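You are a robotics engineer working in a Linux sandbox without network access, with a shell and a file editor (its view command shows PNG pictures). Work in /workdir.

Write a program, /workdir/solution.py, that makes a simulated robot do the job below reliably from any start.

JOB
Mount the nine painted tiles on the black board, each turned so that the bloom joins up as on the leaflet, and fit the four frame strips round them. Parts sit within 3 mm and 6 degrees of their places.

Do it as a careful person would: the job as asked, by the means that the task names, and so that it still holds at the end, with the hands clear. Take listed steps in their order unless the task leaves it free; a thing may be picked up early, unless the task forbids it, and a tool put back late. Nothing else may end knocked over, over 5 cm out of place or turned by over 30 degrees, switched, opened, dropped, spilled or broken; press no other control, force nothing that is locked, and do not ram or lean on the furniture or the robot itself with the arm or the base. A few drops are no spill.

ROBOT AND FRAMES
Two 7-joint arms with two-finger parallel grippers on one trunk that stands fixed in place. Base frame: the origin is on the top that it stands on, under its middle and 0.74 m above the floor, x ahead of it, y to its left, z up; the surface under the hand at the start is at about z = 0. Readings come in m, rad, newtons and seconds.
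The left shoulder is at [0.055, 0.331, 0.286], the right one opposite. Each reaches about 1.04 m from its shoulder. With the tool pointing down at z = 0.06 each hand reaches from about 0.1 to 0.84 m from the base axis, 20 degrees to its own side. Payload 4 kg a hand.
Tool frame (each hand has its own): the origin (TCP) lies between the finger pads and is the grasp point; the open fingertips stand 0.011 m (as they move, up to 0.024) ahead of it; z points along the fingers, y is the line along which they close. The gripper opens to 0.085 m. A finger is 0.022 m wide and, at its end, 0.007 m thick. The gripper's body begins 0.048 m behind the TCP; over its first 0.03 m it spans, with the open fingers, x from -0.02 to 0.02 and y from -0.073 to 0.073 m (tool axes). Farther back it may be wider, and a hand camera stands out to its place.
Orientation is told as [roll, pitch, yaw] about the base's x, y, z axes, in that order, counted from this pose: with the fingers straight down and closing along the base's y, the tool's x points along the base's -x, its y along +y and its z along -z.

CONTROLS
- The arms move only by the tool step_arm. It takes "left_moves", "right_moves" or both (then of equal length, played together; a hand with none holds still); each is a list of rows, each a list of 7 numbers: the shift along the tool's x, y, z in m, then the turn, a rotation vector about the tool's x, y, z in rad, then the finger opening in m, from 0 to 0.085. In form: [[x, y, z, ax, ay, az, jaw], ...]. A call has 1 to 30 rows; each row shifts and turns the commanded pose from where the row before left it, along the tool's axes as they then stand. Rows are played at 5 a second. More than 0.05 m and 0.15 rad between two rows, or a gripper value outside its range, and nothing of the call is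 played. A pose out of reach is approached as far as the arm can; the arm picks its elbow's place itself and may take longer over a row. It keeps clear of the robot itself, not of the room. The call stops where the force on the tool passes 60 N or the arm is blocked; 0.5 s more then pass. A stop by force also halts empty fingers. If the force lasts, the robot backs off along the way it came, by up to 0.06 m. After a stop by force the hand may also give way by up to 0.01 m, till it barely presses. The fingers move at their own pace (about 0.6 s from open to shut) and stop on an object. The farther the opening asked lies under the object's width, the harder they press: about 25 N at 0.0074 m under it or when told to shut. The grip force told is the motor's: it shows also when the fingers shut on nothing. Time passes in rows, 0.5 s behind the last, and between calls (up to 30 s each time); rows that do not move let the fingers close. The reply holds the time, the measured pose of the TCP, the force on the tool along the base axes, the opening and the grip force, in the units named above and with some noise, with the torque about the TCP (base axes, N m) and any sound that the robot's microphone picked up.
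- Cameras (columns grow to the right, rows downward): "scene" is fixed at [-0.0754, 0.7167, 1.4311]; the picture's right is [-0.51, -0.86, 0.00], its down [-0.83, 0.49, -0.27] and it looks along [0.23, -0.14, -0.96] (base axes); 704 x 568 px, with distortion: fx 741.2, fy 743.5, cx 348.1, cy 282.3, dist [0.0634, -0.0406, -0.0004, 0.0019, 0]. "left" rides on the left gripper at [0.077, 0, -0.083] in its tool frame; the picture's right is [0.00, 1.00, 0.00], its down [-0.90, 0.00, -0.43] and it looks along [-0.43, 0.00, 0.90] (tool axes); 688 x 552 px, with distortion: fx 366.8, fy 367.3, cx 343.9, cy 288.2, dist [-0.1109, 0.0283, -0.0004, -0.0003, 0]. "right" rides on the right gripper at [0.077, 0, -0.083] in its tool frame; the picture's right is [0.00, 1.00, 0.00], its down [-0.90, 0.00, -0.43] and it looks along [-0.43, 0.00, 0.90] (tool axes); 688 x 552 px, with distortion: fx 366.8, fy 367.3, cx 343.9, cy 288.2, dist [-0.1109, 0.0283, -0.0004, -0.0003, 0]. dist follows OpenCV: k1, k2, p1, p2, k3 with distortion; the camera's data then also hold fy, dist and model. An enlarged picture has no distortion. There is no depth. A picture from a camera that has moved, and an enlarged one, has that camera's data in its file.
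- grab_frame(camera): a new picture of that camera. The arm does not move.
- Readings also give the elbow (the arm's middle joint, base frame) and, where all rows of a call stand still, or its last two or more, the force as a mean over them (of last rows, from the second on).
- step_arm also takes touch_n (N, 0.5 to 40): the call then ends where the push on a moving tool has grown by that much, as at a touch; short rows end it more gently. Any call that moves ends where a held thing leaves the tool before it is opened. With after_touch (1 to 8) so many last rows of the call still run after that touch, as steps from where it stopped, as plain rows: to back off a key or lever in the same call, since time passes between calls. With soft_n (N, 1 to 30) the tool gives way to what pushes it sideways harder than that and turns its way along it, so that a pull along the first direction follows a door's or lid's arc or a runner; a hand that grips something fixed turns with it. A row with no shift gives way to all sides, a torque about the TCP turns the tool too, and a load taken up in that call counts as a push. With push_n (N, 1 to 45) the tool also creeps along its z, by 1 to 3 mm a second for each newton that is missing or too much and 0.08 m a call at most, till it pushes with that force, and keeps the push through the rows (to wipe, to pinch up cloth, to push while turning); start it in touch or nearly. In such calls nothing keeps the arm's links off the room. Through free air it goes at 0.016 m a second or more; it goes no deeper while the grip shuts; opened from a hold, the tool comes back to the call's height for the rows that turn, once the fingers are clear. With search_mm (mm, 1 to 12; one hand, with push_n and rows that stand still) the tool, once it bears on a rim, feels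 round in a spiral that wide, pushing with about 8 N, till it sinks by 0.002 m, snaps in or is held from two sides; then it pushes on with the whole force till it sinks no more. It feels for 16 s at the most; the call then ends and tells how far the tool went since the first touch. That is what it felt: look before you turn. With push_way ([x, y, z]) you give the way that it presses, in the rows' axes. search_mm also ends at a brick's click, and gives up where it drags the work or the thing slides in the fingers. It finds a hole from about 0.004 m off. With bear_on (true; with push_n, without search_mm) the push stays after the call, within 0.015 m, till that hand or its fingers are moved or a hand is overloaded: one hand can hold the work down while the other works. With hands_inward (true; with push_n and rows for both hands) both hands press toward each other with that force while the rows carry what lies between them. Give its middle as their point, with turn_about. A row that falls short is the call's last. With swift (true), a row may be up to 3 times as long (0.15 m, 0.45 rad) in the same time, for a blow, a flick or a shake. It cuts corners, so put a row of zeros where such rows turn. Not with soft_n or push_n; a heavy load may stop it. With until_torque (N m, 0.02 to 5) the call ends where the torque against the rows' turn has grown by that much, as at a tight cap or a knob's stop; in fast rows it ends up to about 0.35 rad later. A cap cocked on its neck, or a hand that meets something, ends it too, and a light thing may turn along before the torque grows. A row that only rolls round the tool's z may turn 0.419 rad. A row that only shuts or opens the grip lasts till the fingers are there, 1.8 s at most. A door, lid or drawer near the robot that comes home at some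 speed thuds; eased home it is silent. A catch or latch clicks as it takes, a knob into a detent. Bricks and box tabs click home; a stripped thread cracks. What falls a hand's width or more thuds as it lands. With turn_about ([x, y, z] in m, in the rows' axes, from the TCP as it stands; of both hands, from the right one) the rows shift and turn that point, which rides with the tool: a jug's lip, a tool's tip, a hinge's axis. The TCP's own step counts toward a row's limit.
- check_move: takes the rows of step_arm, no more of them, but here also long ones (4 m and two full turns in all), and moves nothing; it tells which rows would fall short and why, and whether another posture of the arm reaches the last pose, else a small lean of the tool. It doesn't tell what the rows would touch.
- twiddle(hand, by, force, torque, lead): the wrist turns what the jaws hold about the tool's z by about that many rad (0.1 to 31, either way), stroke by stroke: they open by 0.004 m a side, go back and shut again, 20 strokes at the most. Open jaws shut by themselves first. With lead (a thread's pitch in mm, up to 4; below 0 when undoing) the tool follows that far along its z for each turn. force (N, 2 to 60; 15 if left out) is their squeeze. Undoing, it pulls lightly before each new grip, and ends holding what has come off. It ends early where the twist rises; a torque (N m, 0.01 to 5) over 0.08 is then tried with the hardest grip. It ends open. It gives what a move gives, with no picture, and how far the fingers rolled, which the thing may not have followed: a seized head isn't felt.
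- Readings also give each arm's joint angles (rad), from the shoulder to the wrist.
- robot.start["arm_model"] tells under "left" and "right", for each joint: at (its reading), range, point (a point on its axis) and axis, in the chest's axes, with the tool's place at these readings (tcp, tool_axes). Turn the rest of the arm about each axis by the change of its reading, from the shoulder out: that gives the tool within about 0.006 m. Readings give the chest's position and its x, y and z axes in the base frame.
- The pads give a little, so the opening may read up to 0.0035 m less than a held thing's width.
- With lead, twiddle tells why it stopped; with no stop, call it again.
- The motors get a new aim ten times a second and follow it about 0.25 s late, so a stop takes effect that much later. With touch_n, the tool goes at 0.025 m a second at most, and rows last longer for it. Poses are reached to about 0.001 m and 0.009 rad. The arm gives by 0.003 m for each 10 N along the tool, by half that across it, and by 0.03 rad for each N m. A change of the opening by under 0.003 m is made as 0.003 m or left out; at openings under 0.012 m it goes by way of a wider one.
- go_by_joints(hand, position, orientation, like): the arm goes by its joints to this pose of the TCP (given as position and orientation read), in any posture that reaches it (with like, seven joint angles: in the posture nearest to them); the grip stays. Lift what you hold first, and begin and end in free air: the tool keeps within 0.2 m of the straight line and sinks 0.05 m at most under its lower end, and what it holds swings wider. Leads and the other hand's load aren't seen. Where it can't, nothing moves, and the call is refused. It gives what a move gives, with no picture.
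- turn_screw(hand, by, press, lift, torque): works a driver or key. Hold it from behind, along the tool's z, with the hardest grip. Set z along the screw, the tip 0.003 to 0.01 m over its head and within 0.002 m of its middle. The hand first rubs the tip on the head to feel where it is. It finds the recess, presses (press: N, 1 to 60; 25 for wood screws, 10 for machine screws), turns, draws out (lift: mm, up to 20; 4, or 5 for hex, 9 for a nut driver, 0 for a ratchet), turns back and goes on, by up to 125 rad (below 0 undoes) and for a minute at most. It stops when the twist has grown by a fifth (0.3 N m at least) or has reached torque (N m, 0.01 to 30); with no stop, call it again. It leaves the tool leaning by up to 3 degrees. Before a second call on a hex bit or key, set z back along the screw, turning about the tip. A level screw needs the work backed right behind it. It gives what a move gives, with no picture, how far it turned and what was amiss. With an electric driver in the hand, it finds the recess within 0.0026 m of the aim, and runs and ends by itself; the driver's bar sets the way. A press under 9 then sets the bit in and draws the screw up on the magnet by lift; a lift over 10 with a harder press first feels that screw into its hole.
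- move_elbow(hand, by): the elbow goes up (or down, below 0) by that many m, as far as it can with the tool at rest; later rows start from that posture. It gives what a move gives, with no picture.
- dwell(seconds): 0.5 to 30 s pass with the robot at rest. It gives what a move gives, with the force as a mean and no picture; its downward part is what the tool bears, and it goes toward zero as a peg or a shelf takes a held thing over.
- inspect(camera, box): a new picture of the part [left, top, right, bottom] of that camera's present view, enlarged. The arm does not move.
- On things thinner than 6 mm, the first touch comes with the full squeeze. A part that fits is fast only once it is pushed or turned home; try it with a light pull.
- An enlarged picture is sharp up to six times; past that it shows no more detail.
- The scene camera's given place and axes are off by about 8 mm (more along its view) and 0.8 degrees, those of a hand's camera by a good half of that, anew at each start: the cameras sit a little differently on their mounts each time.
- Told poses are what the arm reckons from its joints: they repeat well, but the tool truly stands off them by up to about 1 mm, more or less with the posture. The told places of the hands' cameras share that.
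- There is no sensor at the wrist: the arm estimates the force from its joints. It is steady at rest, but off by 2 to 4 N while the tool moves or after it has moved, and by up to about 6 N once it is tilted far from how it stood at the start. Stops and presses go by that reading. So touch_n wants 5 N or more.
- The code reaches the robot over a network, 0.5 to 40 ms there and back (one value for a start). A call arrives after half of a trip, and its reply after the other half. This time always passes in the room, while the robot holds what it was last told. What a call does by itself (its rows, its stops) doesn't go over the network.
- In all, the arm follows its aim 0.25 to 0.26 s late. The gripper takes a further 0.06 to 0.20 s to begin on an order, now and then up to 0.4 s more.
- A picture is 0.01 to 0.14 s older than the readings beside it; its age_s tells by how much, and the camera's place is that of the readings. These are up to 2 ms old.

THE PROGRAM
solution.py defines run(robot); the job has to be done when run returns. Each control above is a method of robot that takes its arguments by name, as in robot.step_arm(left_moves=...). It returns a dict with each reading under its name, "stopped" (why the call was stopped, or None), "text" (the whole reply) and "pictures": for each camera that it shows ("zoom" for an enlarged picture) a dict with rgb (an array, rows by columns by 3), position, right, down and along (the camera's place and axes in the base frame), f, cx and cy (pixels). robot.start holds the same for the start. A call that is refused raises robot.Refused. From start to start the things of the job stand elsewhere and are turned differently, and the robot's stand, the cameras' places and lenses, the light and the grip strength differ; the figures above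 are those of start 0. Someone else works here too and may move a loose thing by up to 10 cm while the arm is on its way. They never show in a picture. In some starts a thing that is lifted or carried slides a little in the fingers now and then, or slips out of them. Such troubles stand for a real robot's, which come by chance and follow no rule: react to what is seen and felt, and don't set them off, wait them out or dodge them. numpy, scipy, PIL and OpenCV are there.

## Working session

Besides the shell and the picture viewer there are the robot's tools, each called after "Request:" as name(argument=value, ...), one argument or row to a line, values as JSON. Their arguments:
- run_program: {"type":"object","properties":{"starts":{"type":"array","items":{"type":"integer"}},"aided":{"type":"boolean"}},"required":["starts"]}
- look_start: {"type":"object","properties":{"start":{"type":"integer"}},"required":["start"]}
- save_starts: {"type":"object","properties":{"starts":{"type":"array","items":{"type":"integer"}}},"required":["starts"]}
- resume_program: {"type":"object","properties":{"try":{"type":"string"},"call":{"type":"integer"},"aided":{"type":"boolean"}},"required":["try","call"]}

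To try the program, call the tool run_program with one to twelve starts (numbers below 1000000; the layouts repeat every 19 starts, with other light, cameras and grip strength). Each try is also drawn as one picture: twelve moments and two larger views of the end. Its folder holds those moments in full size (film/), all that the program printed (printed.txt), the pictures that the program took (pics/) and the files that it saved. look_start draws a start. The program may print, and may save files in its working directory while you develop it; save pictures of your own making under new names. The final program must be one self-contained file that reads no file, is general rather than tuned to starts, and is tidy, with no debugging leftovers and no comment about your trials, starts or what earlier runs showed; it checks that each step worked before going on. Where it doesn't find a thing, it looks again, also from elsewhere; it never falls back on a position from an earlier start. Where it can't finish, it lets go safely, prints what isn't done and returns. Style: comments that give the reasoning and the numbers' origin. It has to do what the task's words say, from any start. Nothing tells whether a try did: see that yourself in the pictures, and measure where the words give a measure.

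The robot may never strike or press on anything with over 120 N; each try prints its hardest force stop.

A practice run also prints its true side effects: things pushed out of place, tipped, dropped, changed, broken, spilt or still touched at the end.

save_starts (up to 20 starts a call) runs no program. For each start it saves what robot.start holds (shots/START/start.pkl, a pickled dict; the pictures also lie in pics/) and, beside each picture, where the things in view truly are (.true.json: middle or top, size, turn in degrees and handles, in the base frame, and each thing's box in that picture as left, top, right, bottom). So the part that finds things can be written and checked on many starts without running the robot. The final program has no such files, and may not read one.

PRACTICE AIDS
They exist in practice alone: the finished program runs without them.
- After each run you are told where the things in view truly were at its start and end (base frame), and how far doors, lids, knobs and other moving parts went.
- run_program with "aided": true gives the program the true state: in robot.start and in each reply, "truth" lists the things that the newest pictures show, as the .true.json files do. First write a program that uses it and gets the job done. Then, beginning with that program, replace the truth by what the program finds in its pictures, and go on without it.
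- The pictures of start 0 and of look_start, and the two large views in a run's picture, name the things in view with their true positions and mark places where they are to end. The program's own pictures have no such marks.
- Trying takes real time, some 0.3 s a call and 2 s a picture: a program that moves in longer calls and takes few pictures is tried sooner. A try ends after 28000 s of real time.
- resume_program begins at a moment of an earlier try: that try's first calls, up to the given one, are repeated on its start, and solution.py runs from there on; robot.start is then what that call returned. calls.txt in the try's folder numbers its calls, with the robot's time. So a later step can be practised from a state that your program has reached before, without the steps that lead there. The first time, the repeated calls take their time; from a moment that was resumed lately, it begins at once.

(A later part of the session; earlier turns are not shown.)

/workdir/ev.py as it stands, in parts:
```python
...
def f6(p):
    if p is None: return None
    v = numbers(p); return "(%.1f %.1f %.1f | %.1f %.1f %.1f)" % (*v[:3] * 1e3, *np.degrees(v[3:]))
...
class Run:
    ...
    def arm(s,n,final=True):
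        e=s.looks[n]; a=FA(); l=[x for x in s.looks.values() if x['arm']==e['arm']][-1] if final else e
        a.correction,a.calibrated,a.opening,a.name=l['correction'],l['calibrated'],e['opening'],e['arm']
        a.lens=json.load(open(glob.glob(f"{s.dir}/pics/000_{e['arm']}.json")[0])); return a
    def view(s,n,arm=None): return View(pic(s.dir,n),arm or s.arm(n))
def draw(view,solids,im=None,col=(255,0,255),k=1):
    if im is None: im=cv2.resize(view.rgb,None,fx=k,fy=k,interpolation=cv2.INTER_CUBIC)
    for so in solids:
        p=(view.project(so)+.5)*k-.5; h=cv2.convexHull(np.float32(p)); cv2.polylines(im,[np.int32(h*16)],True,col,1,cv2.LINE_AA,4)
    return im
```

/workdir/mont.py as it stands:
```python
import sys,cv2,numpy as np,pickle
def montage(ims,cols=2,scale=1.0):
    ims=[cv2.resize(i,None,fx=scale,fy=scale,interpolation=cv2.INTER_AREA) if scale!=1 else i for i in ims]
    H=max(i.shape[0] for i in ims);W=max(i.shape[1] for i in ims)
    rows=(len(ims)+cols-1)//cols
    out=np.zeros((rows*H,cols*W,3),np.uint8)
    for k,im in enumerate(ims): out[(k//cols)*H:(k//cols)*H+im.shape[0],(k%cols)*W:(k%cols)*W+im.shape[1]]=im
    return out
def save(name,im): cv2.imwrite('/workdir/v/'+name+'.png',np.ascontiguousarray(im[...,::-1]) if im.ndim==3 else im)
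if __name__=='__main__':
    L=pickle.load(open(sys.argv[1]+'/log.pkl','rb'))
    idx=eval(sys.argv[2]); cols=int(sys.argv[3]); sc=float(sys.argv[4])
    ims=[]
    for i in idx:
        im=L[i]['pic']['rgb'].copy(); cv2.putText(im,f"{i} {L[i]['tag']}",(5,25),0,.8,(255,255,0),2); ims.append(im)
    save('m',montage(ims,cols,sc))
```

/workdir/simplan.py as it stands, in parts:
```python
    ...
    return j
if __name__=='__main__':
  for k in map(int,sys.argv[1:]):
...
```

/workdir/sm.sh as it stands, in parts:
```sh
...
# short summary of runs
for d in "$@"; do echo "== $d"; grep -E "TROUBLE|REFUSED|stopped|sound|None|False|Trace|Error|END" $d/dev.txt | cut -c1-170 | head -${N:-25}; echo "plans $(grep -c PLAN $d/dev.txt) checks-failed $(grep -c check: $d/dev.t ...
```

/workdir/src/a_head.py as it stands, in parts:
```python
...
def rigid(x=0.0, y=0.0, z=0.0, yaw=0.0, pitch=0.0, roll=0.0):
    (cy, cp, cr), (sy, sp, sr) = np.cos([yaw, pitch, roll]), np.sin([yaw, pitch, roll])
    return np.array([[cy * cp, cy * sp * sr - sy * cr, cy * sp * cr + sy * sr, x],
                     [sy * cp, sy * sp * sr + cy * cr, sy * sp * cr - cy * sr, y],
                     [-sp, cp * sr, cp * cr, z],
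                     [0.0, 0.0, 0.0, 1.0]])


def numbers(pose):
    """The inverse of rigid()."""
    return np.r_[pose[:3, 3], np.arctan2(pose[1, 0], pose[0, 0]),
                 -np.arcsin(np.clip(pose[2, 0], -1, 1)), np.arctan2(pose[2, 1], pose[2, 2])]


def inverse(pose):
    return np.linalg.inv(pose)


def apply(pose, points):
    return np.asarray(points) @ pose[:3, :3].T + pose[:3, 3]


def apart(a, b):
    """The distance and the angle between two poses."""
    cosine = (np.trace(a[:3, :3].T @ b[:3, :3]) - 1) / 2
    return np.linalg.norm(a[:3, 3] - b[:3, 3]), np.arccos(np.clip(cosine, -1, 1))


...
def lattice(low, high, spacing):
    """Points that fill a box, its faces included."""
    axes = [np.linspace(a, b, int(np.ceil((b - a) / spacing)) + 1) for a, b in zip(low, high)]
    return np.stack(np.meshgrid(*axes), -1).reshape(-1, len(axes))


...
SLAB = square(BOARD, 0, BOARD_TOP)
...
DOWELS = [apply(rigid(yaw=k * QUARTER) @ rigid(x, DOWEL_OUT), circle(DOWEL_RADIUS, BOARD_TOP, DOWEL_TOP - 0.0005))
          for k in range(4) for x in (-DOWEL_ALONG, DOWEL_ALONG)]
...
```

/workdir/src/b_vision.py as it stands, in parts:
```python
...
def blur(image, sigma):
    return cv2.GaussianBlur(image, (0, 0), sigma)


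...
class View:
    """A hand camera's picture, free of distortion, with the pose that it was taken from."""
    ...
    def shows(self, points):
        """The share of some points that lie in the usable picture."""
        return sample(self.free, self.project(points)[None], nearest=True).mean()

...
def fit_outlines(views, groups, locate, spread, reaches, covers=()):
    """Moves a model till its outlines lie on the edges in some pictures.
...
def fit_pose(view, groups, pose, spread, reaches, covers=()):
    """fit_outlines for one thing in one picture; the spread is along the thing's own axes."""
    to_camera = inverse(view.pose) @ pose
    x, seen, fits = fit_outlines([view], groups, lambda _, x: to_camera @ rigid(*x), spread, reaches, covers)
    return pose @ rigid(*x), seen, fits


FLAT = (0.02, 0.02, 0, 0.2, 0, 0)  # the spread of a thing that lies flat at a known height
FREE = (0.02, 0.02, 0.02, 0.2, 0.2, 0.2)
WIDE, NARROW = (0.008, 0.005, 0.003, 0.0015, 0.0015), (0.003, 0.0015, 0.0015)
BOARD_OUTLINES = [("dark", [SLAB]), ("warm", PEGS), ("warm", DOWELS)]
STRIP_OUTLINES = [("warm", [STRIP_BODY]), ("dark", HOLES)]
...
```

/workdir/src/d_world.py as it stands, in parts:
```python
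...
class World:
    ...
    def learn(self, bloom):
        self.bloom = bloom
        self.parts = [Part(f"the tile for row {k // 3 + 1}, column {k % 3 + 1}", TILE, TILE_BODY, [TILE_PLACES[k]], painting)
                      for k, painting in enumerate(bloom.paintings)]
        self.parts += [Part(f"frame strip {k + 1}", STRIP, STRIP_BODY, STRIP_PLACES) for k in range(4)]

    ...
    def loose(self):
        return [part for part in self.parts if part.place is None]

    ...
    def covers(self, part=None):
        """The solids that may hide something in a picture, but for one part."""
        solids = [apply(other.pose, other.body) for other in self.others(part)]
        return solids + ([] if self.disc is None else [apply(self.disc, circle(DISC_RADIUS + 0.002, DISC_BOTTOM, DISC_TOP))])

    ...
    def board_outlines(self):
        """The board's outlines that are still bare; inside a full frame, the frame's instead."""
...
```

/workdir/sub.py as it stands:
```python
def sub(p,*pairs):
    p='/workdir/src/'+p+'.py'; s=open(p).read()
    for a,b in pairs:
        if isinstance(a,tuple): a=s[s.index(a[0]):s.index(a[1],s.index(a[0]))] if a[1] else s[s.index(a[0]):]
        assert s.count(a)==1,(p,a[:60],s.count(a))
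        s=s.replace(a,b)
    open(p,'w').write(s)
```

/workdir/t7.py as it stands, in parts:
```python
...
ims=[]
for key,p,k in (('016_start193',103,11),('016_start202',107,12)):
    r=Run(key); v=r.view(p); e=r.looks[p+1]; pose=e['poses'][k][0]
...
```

View /workdir/v/m.png

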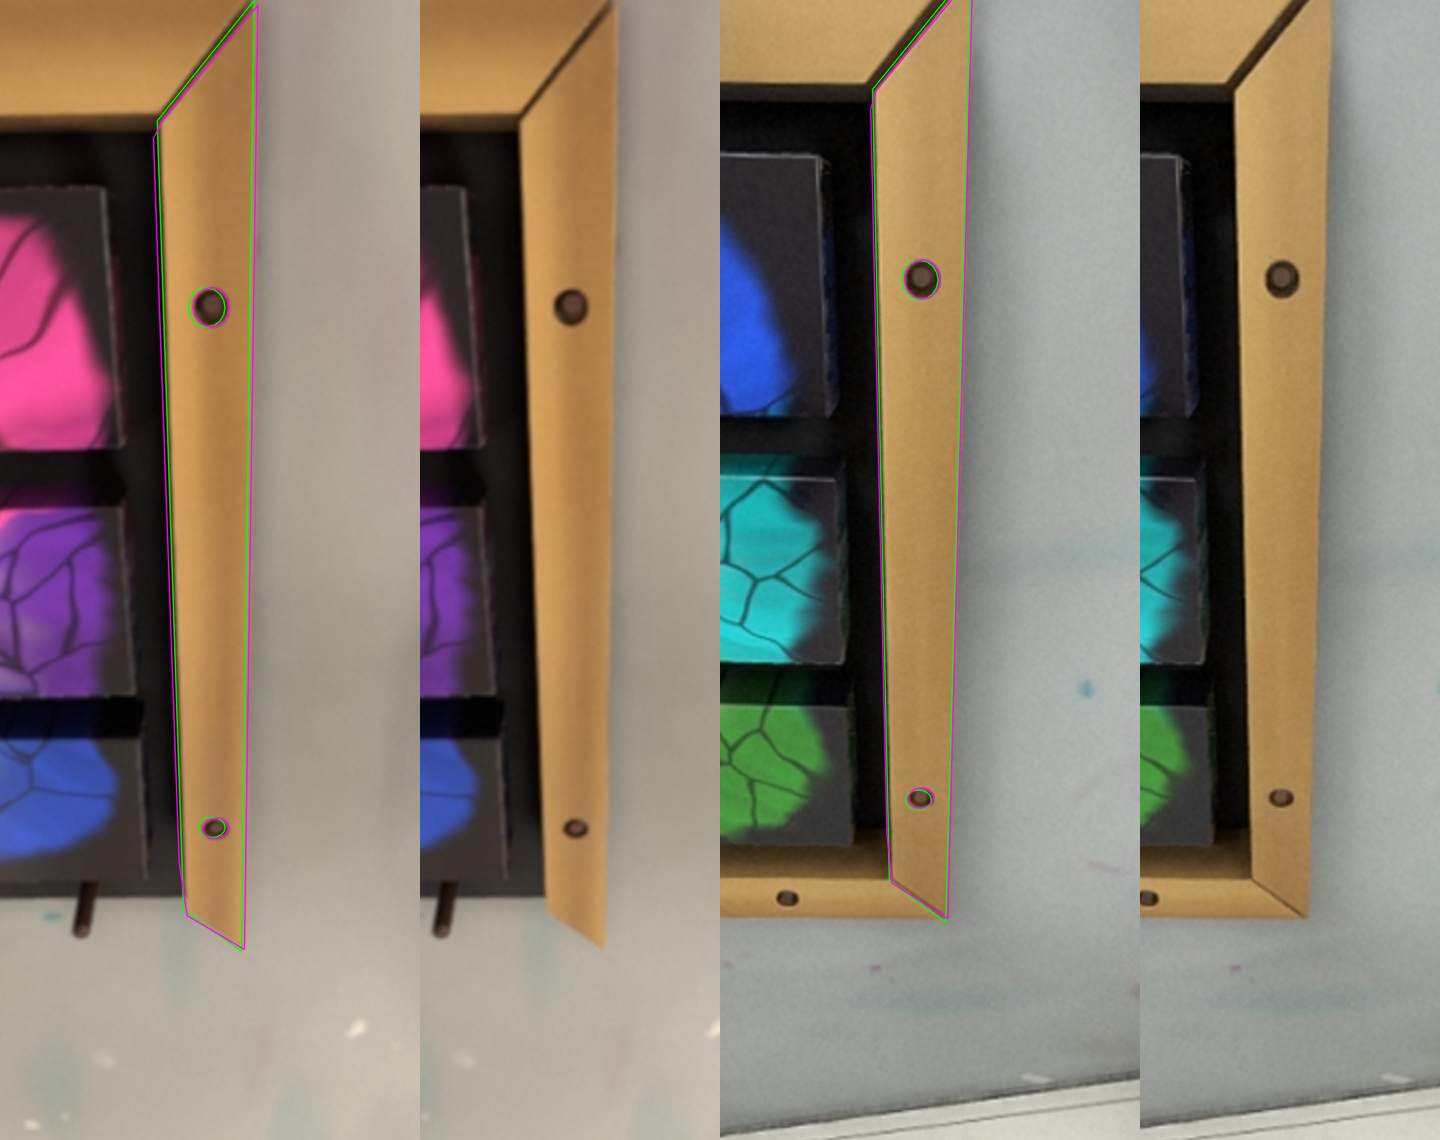

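```bash
cd /workdir && cat > t8.py <<'EOF'
from ev import *
import re
old=View.channel
def mk(size,floor=20):
    def channel(self,name):
        if name!='warm' or not size: return old(self,name)
        r,g,b=cv2.split(blur(self.rgb.astype(np.float32),0.7))
        light=blur(cv2.dilate(r+b,np.ones((size,size))),size/4)
        return np.clip((r-b)/(light+floor),-0.05,0.42)/0.4
    return channel
cases=[]
for key in ('011','016_start193','016_start199','016_start202'):
    r=Run(key); seenp=set()
    for line in open(r.dir+'/dev.txt'):
        m=re.match(r'\[\d+ p(\d+) \d+s\]\s+(track strip\d True|inhand|board True) \(([^)]*)\) true\(([^)]*)\)(.*)',line)
        if not m: continue
        p=int(m[1]); est=np.array([float(x) for x in m[3].replace('|','').split()]); tr=np.array([float(x) for x in m[4].replace('|','').replace('t','').split()])
        kind=m[2].split()[0]
        if kind=='inhand' and r.looks[p]['opening']>0.03: continue
        if kind=='board' or tr[4]>0 or (p,kind) in seenp or p not in r.looks: continue
        seenp.add((p,kind))
        if kind=='track': kind='mounted' if abs(tr[2]-24)<1 else 'loose' if abs(tr[2]-11)<1 else None
        if kind and sum(c[0]==kind and c[1] is r for c in cases)<10: cases.append((kind,r,p,est,tr))
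views={(id(r),p):r.view(p) for _,r,p,_,_ in cases}
for size in (0,5,9):
    View.channel=mk(size); out={}
    for kind,r,p,est,tr in cases:
        v=views[id(r),p]; pose=rigid(est[0]/1e3,est[1]/1e3,tr[2]/1e3,np.radians(est[3]))
        sp=(0.01, 0.001, 0.01, 0.01, 0.2, 0.01) if kind=='inhand' else FREE
        q,seen,fits=fit_pose(v,STRIP_OUTLINES,pose,sp,WIDE); n=numbers(q)
        f,s2,f2=fit_pose(v,STRIP_OUTLINES,pose,FLAT,WIDE)
        out.setdefault(kind,[]).append([n[2]*1e3-tr[2],np.degrees(n[4]),np.degrees(n[5]),fits[0]/seen[0],fits[1]/max(seen[1],1),f2[0]/s2[0],f2[1]/max(s2[1],1),(fits.sum()-f2.sum())/seen.sum()])
    for k,a in out.items():
        a=np.array(a); print(size,k,len(a),'z,pitch,roll mean',np.round(a[:,:3].mean(0),1),'sd',np.round(a[:,:3].std(0),1),'max',np.round(abs(a[:,:3]).max(0),1),'free',np.round(a[:,3:5].mean(0),2),'flat',np.round(a[:,5:7].mean(0),2),'min',np.round(a[:,5].min(),2),'gain max',np.round(a[:,7].max(),2))
EOF
python3 t8.py
```

```text
0 loose 29 z,pitch,roll mean [-0.2 -0.1 -1.1] sd [0.7 0.4 1.8] max [1.8 1.  4.2] free [0.98 0.93] flat [0.94 0.91] min 0.78 gain max 0.13
0 inhand 38 z,pitch,roll mean [-0.3  0.1 -0. ] sd [1.2 0.6 0.1] max [3.3 1.8 0.3] free [0.94 0.92] flat [0.91 0.73] min 0.51 gain max 0.26
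0 mounted 31 z,pitch,roll mean [-0.1  0.1 -2. ] sd [1.3 1.  3.7] max [ 5.   2.9 11.8] free [0.93 0.93] flat [0.91 0.76] min 0.66 gain max 0.2
5 loose 29 z,pitch,roll mean [-0.5 -0.1 -0.3] sd [0.6 0.2 0.6] max [1.4 0.4 1.3] free [0.99 0.96] flat [0.98 0.93] min 0.81 gain max 0.08
5 inhand 38 z,pitch,roll mean [-0.4 -0.  -0. ] sd [0.8 0.3 0.1] max [3.3 0.6 0.2] free [0.96 0.94] flat [0.94 0.75] min 0.69 gain max 0.21
5 mounted 31 z,pitch,roll mean [-0.7  0.  -0.5] sd [0.6 0.9 2.7] max [ 1.7  3.4 12. ] free [0.96 0.99] flat [0.93 0.97] min 0.69 gain max 0.1
9 loose 29 z,pitch,roll mean [-0.5 -0.1 -0.4] sd [0.6 0.2 0.7] max [1.4 0.4 1.5] free [0.99 0.96] flat [0.98 0.93] min 0.81 gain max 0.08
9 inhand 38 z,pitch,roll mean [-0.4  0.  -0. ] sd [0.8 0.2 0.1] max [3.9 0.5 0.2] free [0.97 0.94] flat [0.96 0.75] min 0.73 gain max 0.2
9 mounted 31 z,pitch,roll mean [-0.8 -0.2 -0.2] sd [0.5 1.2 3.8] max [ 1.7  3.7 13.1] free [0.96 0.99] flat [0.93 0.97] min 0.69 gain max 0.1
```

```bash
cd /workdir && python3 - <<'EOF'
from sub import sub
sub('b_vision',
(('        # Warmth, as a ratio','def sample'),'''        if name == "warm":  # oak has 0.4 of the light round it; a pixel's own light would shift dark edges
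            light = blur(cv2.dilate(red + blue, np.ones((7, 7))), 2)
            return np.clip((red - blue) / (light + 20) / 0.4, -0.1, 1)
        # In oak, green lies 0.6 of the way from blue to red, unlike in red or yellow paint.
        hue = np.exp(-((green - blue) / np.maximum(red - blue, 5) - 0.6) ** 2 / 0.06)
        return np.clip((red - blue) / (red + blue + 20) / 0.4, -0.1, 1) * (hue if name == "oak" else 1)


'''),
('''for name, points in (("warm", frame), ("colour", cells)))''','''for name, points in (("tan", frame), ("colour", cells)))'''))
EOF
cat > t9.py <<'EOF'
from ev import *
import re
def world_at(r,p):
    class A: base=(0,0)
    class B: paintings=r.paintings
    w=World([A]); w.learn(B); e=r.looks[p]; w.board,w.disc,w.panel=e['board'],e['disc'],e['panel']
    for part,(pose,place) in zip(w.parts,e['poses']): part.pose,part.place=pose,place
    return w
if __name__=='__main__':
  for key in sys.argv[1:]:
    r=Run(key); held=None; print(key)
    for line in open(r.dir+'/dev.txt'):
        m=re.match(r'\[\d+ p(\d+) \d+s\]\s+(inhand|board \w+) \(([^)]*)\) true\(([^)]*)\)(.*)',line)
        if not m: continue
        p=int(m[1]); est=np.array([float(x) for x in m[3].replace('|','').split()])
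        if m[2]=='inhand': held=(p,rigid(*est[:3]/1e3,*np.radians(est[3:]))); continue
        w=world_at(r,p); v=r.view(p); tag='empty'
        if held and held[0]==p:
            part=min(w.loose(),key=lambda q:9 if q.pose is None else apart(q.pose,r.looks[p-1]['poses'][w.parts.index(q)][0])[0]*-1+ (5 if q.is_tile!=(r.looks[p]['opening']>0.03) else 0)+ abs(q.pose[2,3]-0.06)); part.pose=held[1]; tag='tile' if part.is_tile else 'strip'
        if tag!='strip' and 'all' not in os.environ and w.parts[8].place is None: continue
        pose,seen,fits=fit_pose(v,w.board_outlines(),w.board,(0.003,0.003,0,0.02,0,0),NARROW,w.covers())
        print(p,r.looks[p]['arm'][0],tag,'old',est[[0,1,3]],'new',np.round(numbers(pose)[[0,1,3]]*(1e3,1e3,57.296),1),'true',m[4],m[5].strip(),fits.tolist())
EOF
python3 t9.py 016_start199 016_start202 | cut -c1-150
```

```text
016_start199
82 l strip old [244.7 147.4 -82.9] new [245.1 147.2 -83. ] true 245 148 18 | 7 t0 [49, 41]/[51, 48] [49, 38]
84 l empty old [245.4 147.4 -82.9] new [245.3 147.5 -82.9] true 245 148 18 | 7 t0 [40, 41]/[42, 46] [40, 40]
87 l strip old [245.4 147.4 -82.9] new [245.6 146.3 -82.6] true 245 148 18 | 7 t0 [17, 24]/[50, 29] [17, 20]
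90 l empty old [246.  147.5 -82.9] new [246.  147.6 -83. ] true 245 148 18 | 7 t0 [138, 104]/[144, 120] [138, 106]
93 l empty old [246.1 147.7 -82.9] new [246.1 147.6 -82.9] true 245 148 18 | 7 t0 [151, 88]/[155, 111] [151, 93]
96 l strip old [245.1 147.8 -82.9] new [245.1 147.8 -82.9] true 245 148 18 | 7 t0 [77, 40]/[77, 41] [77, 34]
98 l empty old [245.2 148.  -82.9] new [245.6 147.9 -82.9] true 245 148 18 | 7 t0 [57, 18]/[57, 18] [59, 5]
101 r strip old [245.7 148.7 -83.2] new [246.3 148.2 -83.1] true 245 148 18 | 7 t0 [0, 33]/[0, 43] [0, 37]
103 r empty old [246.1 148.2 -83.1] new [246.3 148.1 -83.1] true 245 148 18 | 7 t0 [37, 23]/[37, 23] [39, 23]
106 r strip old [246.1 148.2 -83.1] new [246.3 148.7 -83.2] true 245 148 18 | 7 t0 [0, 18]/[0, 20] [0, 20]
108 r empty old [246.1 148.2 -83.1] new [246.1 148.2 -83.1] true 245 148 18 | 7 t0 [0, 0]/[0, 0] [0, 0]
016_start202
71 l tile old [234.1 127.8 -99.4] new [234.1 127.8 -99.4] true 234 129 18 | -98 t0 [83, 41, 101]/[89, 55, 115] [83, 39, 91]
73 l empty old [234.3 128.  -99.4] new [234.3 128.  -99.4] true 234 129 18 | -98 t0 [190, 51, 141]/[198, 62, 149] [190, 49, 144]
76 r tile old [231.1 128.2 -99.1] new [230.9 128.3 -99.1] true 234 129 18 | -98 t0 [42, 0, 30]/[46, 0, 30] [41, 0, 25]
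78 r empty old [231.6 128.1 -99.1] new [231.6 128.1 -99.1] true 234 129 18 | -98 t0 [118, 14, 95]/[123, 19, 99] [118, 14, 80]
85 l tile old [232.6 129.6 -99.4] new [232.7 129.7 -99.4] true 234 129 18 | -98 t0 [42, 0, 22]/[43, 0, 22] [42, 0, 22]
87 l empty old [232.9 130.  -99.5] new [232.8 130.  -99.4] true 234 129 18 | -99 t0 [118, 0, 82]/[122, 0, 84] [118, 0, 79]
90 l strip old [233.6 130.6 -99.3] new [233.9 130.6 -99.4] true 234 129 18 | -99 t0 [51, 53]/[89, 70] [51, 57]
92 l empty old [233.7 130.1 -99.4] new [233.7 130.1 -99.3] true 234 129 18 | -99 t0 [70, 46]/[73, 54] [69, 41]
95 r strip old [234.1 129.  -99.3] new [234.1 128.9 -99.3] true 234 129 18 | -99 t0 [19, 23]/[27, 36] [18, 22]
97 r empty old [233.  127.9 -99.4] new [232.9 127.9 -99.3] true 234 129 18 | -99 t0 [33, 24]/[35, 29] [33, 13]
100 r strip old [231.9 126.7 -99.1] new [232.  126.7 -99.1] true 234 129 18 | -99 t0 [60, 43]/[60, 50] [61, 46]
102 r empty old [231.9 127.1 -99. ] new [231.9 127.  -99. ] true 234 129 18 | -99 t0 [41, 22]/[41, 22] [41, 22]
105 r strip old [231.2 128.  -99.1] new [231.7 128.2 -98.9] true 234 129 18 | -99 t0 [15, 18]/[15, 20] [8, 20]
107 r empty old [231.2 128.  -99.1] new [231.2 128.  -99.1] true 234 129 18 | -99 t0 [0, 0]/[0, 0] [0, 0]
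```

```bash
cd /workdir && grep -h "calib" runs/016_*/dev.txt | cut -c1-170; cat > t7.py <<'EOF'
from ev import *
r=Run('016_start202')
for p,e in r.looks.items():
    if 13<p<27: print(p,e['arm'],np.round(e['at'][:3],2),np.round(np.degrees(e['at'][3:5])))
EOF
python3 t7.py; grep -h "found" runs/016_start202/dev.txt | head -13 | cut -c1-100
```

```text
[70 p20 49s] calib left True (-0.1 2.7 -9.9 | -0.2 -0.1 -0.0) board (390.0 431.5 -0.2 | -91.0 -0.0 0.0) true(390 431 18 | -91 t0) [1226, 1102, 828]/[1302, 1230, 912]
[80 p22 57s] calib right False (0.0 0.0 0.0 | 0.0 -0.0 0.0) board (390.0 431.5 -0.2 | -91.0 -0.0 0.0) true(390 431 18 | -91 t0) [1226, 1102, 828]/[1302, 1230, 912]
[66 p20 46s] calib left True (-1.5 -1.3 7.6 | -0.1 -0.3 0.1) board (368.2 -10.2 0.3 | -89.7 -0.0 0.0) true(368 -10 18 | -90 t0) [1283, 1176, 819]/[1330, 1327, 907]
[87 p26 59s] calib right True (-1.1 -5.8 5.5 | 0.0 -0.2 0.5) board (369.6 -9.4 0.5 | -89.4 -0.0 0.0) true(368 -10 18 | -90 t0) [1225, 1134, 774]/[1284, 1310, 861]
[67 p20 50s] calib left True (-1.1 4.1 2.5 | 0.2 -0.2 0.2) board (245.9 147.7 -0.7 | -82.9 -0.0 0.0) true(245 148 18 | 7 t0) [1307, 1068, 880]/[1360, 1275, 964]
[89 p26 65s] calib right True (3.8 -0.9 0.7 | 0.1 0.4 0.1) board (246.3 148.5 -0.7 | -83.0 -0.0 0.0) true(245 148 18 | 7 t0) [1257, 1138, 865]/[1313, 1291, 911]
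[70 p20 49s] calib left True (1.2 -0.5 -2.5 | 0.0 -0.2 0.1) board (234.8 128.5 -0.8 | -99.3 -0.0 0.0) true(234 129 18 | -98 t0) [1283, 1064, 831]/[1352, 1240, 955]
[98 p26 65s] calib right True (2.0 -2.1 1.7 | -0.0 -0.2 -0.1) board (232.7 128.4 -0.8 | -99.0 -0.0 0.0) true(234 129 18 | -98 t0) [1251, 1138, 812]/[1301, 1299, 868]
14 left [ 0.34 -0.01  0.33] [-30.  -6.]
15 left [0.28 0.1  0.21] [-26.  17.]
16 left [0.28 0.16 0.21] [37. 17.]
17 left [0.25 0.07 0.21] [100. -14.]
18 left [0.3  0.11 0.21] [163. -14.]
19 left [0.2  0.09 0.21] [225.  17.]
20 left [0.25 0.08 0.21] [288.  17.]
21 right [0.27 0.17 0.22] [406.  17.]
22 right [0.28 0.11 0.21] [343.  17.]
23 right [0.24 0.08 0.21] [280.  17.]
24 right [0.19 0.1  0.21] [218.  17.]
25 right [0.19 0.15 0.21] [155.  17.]
26 right [0.23 0.18 0.21] [92. 17.]
[111 p28 138s] found green (76.8 447.8 10.0 | 149.3 -0.0 0.0) true(76 445 10 | 150 t0)
[111 p28 138s] found yellow (357.2 586.9 11.5 | 70.4 1.4 10.1) true(360 585 10 | 70 t0)
[111 p28 138s] found orange (613.5 458.4 10.0 | 134.9 -0.0 0.0) true(616 461 10 | 136 t0)
[111 p28 138s] found teal (453.5 290.1 10.0 | -116.1 -0.0 0.0) true(447 291 10 | -115 t0)
[111 p28 138s] found white (267.1 560.0 10.0 | 4.4 -0.0 0.0) true(268 556 10 | 5 t0)
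[111 p28 138s] found red (490.8 413.7 10.0 | 164.5 -0.0 0.0) true(494 414 10 | 165 t0)
[111 p28 138s] found blue (234.3 334.1 10.0 | 64.3 -0.0 0.0) true(232 333 10 | 65 t0)
[111 p28 138s] found purple (374.9 445.2 10.0 | 117.1 -0.0 0.0) true(371 443 10 | 118 t0)
[111 p28 138s] found pink (268.0 458.9 10.0 | -159.5 -0.0 0.0) true(268 458 10 | -159 t0)
[111 p28 138s] found strip1 (356.7 -35.1 11.0 | -0.6 -0.0 0.0) true(358 -35 11 | 0 t0)
[111 p28 138s] found strip2 (346.0 -76.7 11.0 | -0.0 -0.0 0.0) true(348 -77 11 | 0 t0)
[111 p28 138s] found strip3 (404.2 -124.8 11.0 | -4.3 -0.0 0.0) true(406 -124 11 | -4 t0)
[111 p28 138s] found strip4 (315.5 -230.7 11.0 | 147.4 -0.0 0.0) true(315 -231 11 | 148 t0)
```

```bash
cd /workdir && cat > t10.py <<'EOF'
from ev import *
for key in sys.argv[1:]:
    r=Run(key); first=[p for p,e in r.looks.items() if e['board'] is not None][0]
    T=[t for e in list(r.looks.values())[:26] for t in e['truth'] if 'mounting' in t['name']][0]
    for name in ('left','right'):
        ps=[p for p,e in r.looks.items() if e['arm']==name and not e['calibrated'] and p<30]
        board=r.looks[first]['board']
        for mode in ('near','all'):
            a=r.arm(ps[0],final=False); a.correction=np.eye(4)
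            views=[r.view(p,a) for p in ps if p>=first or mode=='all']
            views=[v for v in views if v.shows(apply(board,lattice((-.12,-.12,0.013),(.12,.12,0.013),0.04)))>0.5]
            if len(views)<3: continue
            loc=lambda view,x: inverse(view.told @ rigid(*x[:6])) @ board @ rigid(*x[6:])
            spread = [0.005] * 3 + [0.01] * 3 + [0.01, 0.01, 0.001, 0.03, 0, 0]
            x, seen, fits = fit_outlines(views, BOARD_OUTLINES, loc, spread, (0.012, *WIDE))
            print(key,name,mode,len(views),f6(rigid(*x[:6])),f6(board@rigid(*x[6:])),T['centre'][:2],T['yaw'],np.round(fits/seen,2))
EOF
python3 t10.py 016_start202 016_start193 016_start199 016_start190 011
```

```text
016_start202 left near 6 (1.3 -0.5 -2.5 | -0.0 -0.2 0.1) (234.8 128.5 -1.2 | -99.3 -0.0 0.0) [0.234, 0.129] -98.0 [0.95 0.91 0.95]
016_start202 left all 8 (0.9 -0.0 -2.8 | -0.7 -0.0 0.1) (234.8 128.6 -1.1 | -98.6 -0.0 0.0) [0.234, 0.129] -98.0 [0.95 0.9  0.94]
016_start202 right near 6 (2.0 -2.1 0.7 | -0.0 -0.2 -0.1) (232.6 128.5 0.0 | -99.0 -0.0 0.0) [0.234, 0.129] -98.0 [0.96 0.89 0.99]
016_start202 right all 9 (2.1 -1.8 0.9 | -0.6 -0.2 -0.1) (232.7 128.4 -0.1 | -98.5 -0.0 0.0) [0.234, 0.129] -98.0 [0.93 0.88 0.98]
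016_start193 left near 6 (-1.4 -1.2 7.3 | -0.1 -0.3 0.1) (368.2 -10.2 0.3 | -89.7 -0.0 0.0) [0.368, -0.01] -90.0 [0.96 0.9  0.94]
016_start193 left all 9 (-1.7 -1.4 7.8 | 0.1 -0.3 0.1) (368.2 -10.2 -0.2 | -90.0 -0.0 0.0) [0.368, -0.01] -90.0 [0.97 0.91 0.94]
016_start193 right near 6 (-1.1 -5.7 5.4 | -0.0 -0.2 0.5) (369.6 -9.4 0.2 | -89.3 -0.0 0.0) [0.368, -0.01] -90.0 [0.96 0.84 0.86]
016_start193 right all 9 (-1.2 -5.5 5.8 | 0.6 -0.3 0.5) (369.5 -9.3 -0.1 | -89.9 -0.0 0.0) [0.368, -0.01] -90.0 [0.96 0.86 0.85]
016_start199 left near 6 (-1.1 4.1 2.4 | 0.2 -0.2 0.2) (245.9 147.7 -1.0 | -82.9 -0.0 0.0) [0.245, 0.148] 7.0 [0.96 0.9  0.95]
016_start199 left all 8 (-0.8 4.2 2.2 | 0.4 -0.3 0.2) (245.9 147.7 -1.0 | -83.1 -0.0 0.0) [0.245, 0.148] 7.0 [0.97 0.89 0.96]
016_start199 right near 6 (3.8 -0.8 -0.2 | 0.1 0.3 0.1) (246.2 148.5 -0.0 | -83.1 -0.0 0.0) [0.245, 0.148] 7.0 [0.96 0.89 0.98]
016_start199 right all 8 (3.5 -1.0 -0.0 | 0.1 0.4 0.1) (246.2 148.5 -0.2 | -83.1 -0.0 0.0) [0.245, 0.148] 7.0 [0.96 0.89 0.98]
016_start190 left near 6 (-0.1 2.9 -10.2 | -0.3 -0.1 -0.0) (390.0 431.5 -0.4 | -91.0 -0.0 0.0) [0.39, 0.431] -91.0 [0.94 0.92 0.99]
016_start190 left all 11 (-0.1 2.9 -10.1 | -0.2 -0.1 0.0) (390.1 431.6 -0.2 | -91.0 -0.0 0.0) [0.39, 0.431] -91.0 [0.93 0.93 0.98]
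016_start190 right all 3 (2.7 4.3 5.8 | 0.1 -0.4 -0.1) (389.4 431.1 0.4 | -91.0 -0.0 0.0) [0.39, 0.431] -91.0 [0.9  0.92 0.97]
011 left near 6 (-1.4 -0.7 -6.6 | -0.0 -0.3 0.4) (362.7 -74.9 -0.3 | -83.8 -0.0 0.0) [0.362, -0.074] -84.0 [0.96 0.87 0.91]
011 left all 9 (-1.4 -0.5 -6.7 | 0.1 -0.3 0.5) (362.7 -74.9 -0.2 | -84.0 -0.0 0.0) [0.362, -0.074] -84.0 [0.96 0.88 0.92]
011 right near 6 (2.6 3.4 2.0 | -0.2 0.0 0.0) (364.2 -74.7 -0.2 | -83.6 -0.0 0.0) [0.362, -0.074] -84.0 [0.95 0.89 0.97]
011 right all 9 (2.7 3.9 2.0 | 0.2 -0.0 0.1) (364.3 -74.7 -0.1 | -84.0 -0.0 0.0) [0.362, -0.074] -84.0 [0.96 0.91 0.97]
```

```bash
cd /workdir && cat > t7.py <<'EOF'
from t9 import *
ims=[]
for key,p in (('016_start199',87),('016_start199',101),('016_start199',106),('016_start202',90),('016_start202',95),('016_start202',105)):
    r=Run(key); v=r.view(p); b=r.looks[p+1]['board']
    im=draw(v,[apply(b,s) for s in [SLAB]+DOWELS]); ims.append(cv2.resize(im[20:560,140:640],None,fx=.85,fy=.85,interpolation=cv2.INTER_AREA))
save('m',np.vstack([np.hstack(ims[:3]),np.hstack(ims[3:])]))
EOF
python3 t7.py; awk -F'[][ ]' '$2>=400 && $2<=470' runs/016_start199/dev.txt | grep -v "SEAT.*True\|track [a-rt-z].*True\|stopped" | cut -c1-200
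```

```text
[400 p84 392s]   board True (245.4 147.4 -0.7 | -82.9 -0.0 0.0) true(245 148 18 | 7 t0) [40, 41]/[42, 46]
[400 p84 392s]   track strip1 True (259.2 35.7 24.0 | -172.3 -0.0 0.0) true(259 36 24 | -173 t0) [127, 29]/[135, 32]
[401 p84 393s]   check: left hand would fall short: row 5, 6, 7, 8, 9, 10, 11 (row 5: joint 6, 7 at its end (1 is at the shoulder); short by 0.05 m and 0.
[402 p84 393s] PLAN strip2 True left (0.0 0.0 24.5 | 180.0 -0.0 0.0) 0.036 0 (357.5 161.3 23.3 | -82.9 -0.0 0.0) lift [0. 0.]
[404 p85 395s]   track strip2 True (474.4 104.7 11.0 | -93.8 -0.0 0.0) true(473 106 11 | -94 t0) [109, 27]/[136, 32]
[409 p85 398s]   lower 0.1 -0.3 -0.4|2 -2 -2 > 0.2 -0.2 -0.6|2 -2 -2 
[412 p86 400s]   inhand (474.0 104.5 58.1 | -93.8 -0.1 0.2) true(474 106 59 | -94 t0) g (-0.1 0.1 24.1 | -180.0 -0.3 0.0) [64, 31]/[67, 32]
[414 p87 402s]   inhand (387.1 165.2 67.8 | -83.1 -0.3 0.1) true(387 166 68 | -83 t1) g (0.0 0.2 23.4 | -180.0 -0.8 -0.1) [63, 32]/[67, 32]
[414 p87 403s]   board False (245.4 147.4 -0.7 | -82.9 -0.0 0.0) true(245 148 18 | 7 t0) [17, 24]/[50, 29]
[414 p87 403s] TROUBLE in carry_out the board is not where it was
[417 p88 405s]   inhand (474.6 104.4 57.0 | -93.6 1.0 0.2) true(474 105 57 | -94 t1) g (-0.1 0.1 24.2 | 180.0 -0.2 -0.1) [64, 31]/[67, 32]
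[422 p88 408s]   lower 0.4 0.1 -0.5|2 -3 -4 > 0.5 -0.1 1.8|3 -1 -5 touch
[423 p88 409s]   lower  > 0.0 -0.1 25.0|0 0 0 touch
[429 p89 412s] found strip2 (476.1 104.6 11.0 | -93.6 -0.0 0.0) true(475 106 11 | -94 t0)
[432 p90 414s]   board True (246.0 147.5 -0.7 | -82.9 -0.0 0.0) true(245 148 18 | 7 t0) [138, 104]/[144, 120]
[432 p90 415s]   track strip1 True (259.9 36.3 24.0 | -172.4 -0.0 0.0) true(259 36 24 | -173 t0) [69, 32]/[73, 32]
[433 p90 417s]   check: left hand would fall short: row 11, 12 (row 11: joint 6, 7 at its end (1 is at the shoulder); short by 0.07 m and 1.1 rad; another
[434 p90 417s]   check: left hand would fall short: row 4, 5, 6, 7, 8 (row 4: joint 7 at its end (1 is at the shoulder); short by 0.006 m and 0.017 rad; a
[435 p90 419s]   check: left hand would fall short: row 11, 12 (row 11: joint 6, 7 at its end (1 is at the shoulder); short by 0.074 m and 1.204 rad; anot
[436 p90 420s]   check: left hand would fall short: row 11, 12 (row 11: joint 6, 7 at its end (1 is at the shoulder); short by 0.067 m and 0.995 rad; anot
[437 p90 421s] PLAN strip3 True left (-20.0 0.0 24.5 | 180.0 -0.0 0.0) 0.036 0 (358.1 161.4 23.3 | -82.9 -0.0 0.0) lift [0. 0.]
[442 p91 425s]   track strip3 True (356.9 -172.4 11.0 | -18.4 -0.0 0.0) true(357 -171 11 | -19 t0) [108, 32]/[119, 32]
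[442 p91 425s]   track strip4 True (353.1 -286.1 11.0 | -4.1 -0.0 0.0) true(352 -285 11 | -4 t0) [94, 16]/[110, 16]
[446 p91 426s] TROUBLE in settle the left arm did not arrive: it fell short
[456 p92 431s] found strip3 (357.2 -172.3 11.0 | -18.4 -0.0 0.0) true(357 -171 11 | -19 t0)
[459 p93 433s]   board True (246.1 147.7 -0.7 | -82.9 -0.0 0.0) true(245 148 18 | 7 t0) [151, 88]/[155, 111]
[459 p93 434s]   track strip1 True (260.1 35.9 24.0 | -172.4 -0.0 0.0) true(259 36 24 | -173 t0) [126, 32]/[129, 32]
[460 p93 439s]   check: left hand would fall short: row 2, 3, 4, 5, 6, 7 (row 2: the arm would meet the robot's body; short by 0.272 m and 0.279 rad; anot
[461 p93 439s]   check: left hand would fall short: row 2, 3, 4, 5, 6, 7, 8, 9 (row 2: the arm would meet the robot's body; short by 0.272 m and 0.279 rad
[462 p93 440s] PLAN strip4 True left (-76.1 0.0 25.1 | 0.0 -14.3 0.0) 0.026 2 (134.0 133.7 23.3 | 97.1 -0.0 0.0) lift [0. 0.]
[464 p94 443s]   track strip4 True (352.4 -286.0 11.0 | -4.1 -0.0 0.0) true(352 -285 11 | -4 t0) [99, 32]/[133, 32]
[464 p94 443s]   track strip3 True (356.6 -172.5 11.0 | -18.3 -0.0 0.0) true(357 -171 11 | -19 t0) [72, 16]/[94, 16]
[469 p94 446s]   lower 0.2 -0.9 -0.0|-1 0 0 > 0.3 0.1 -0.1|-1 0 0 
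```

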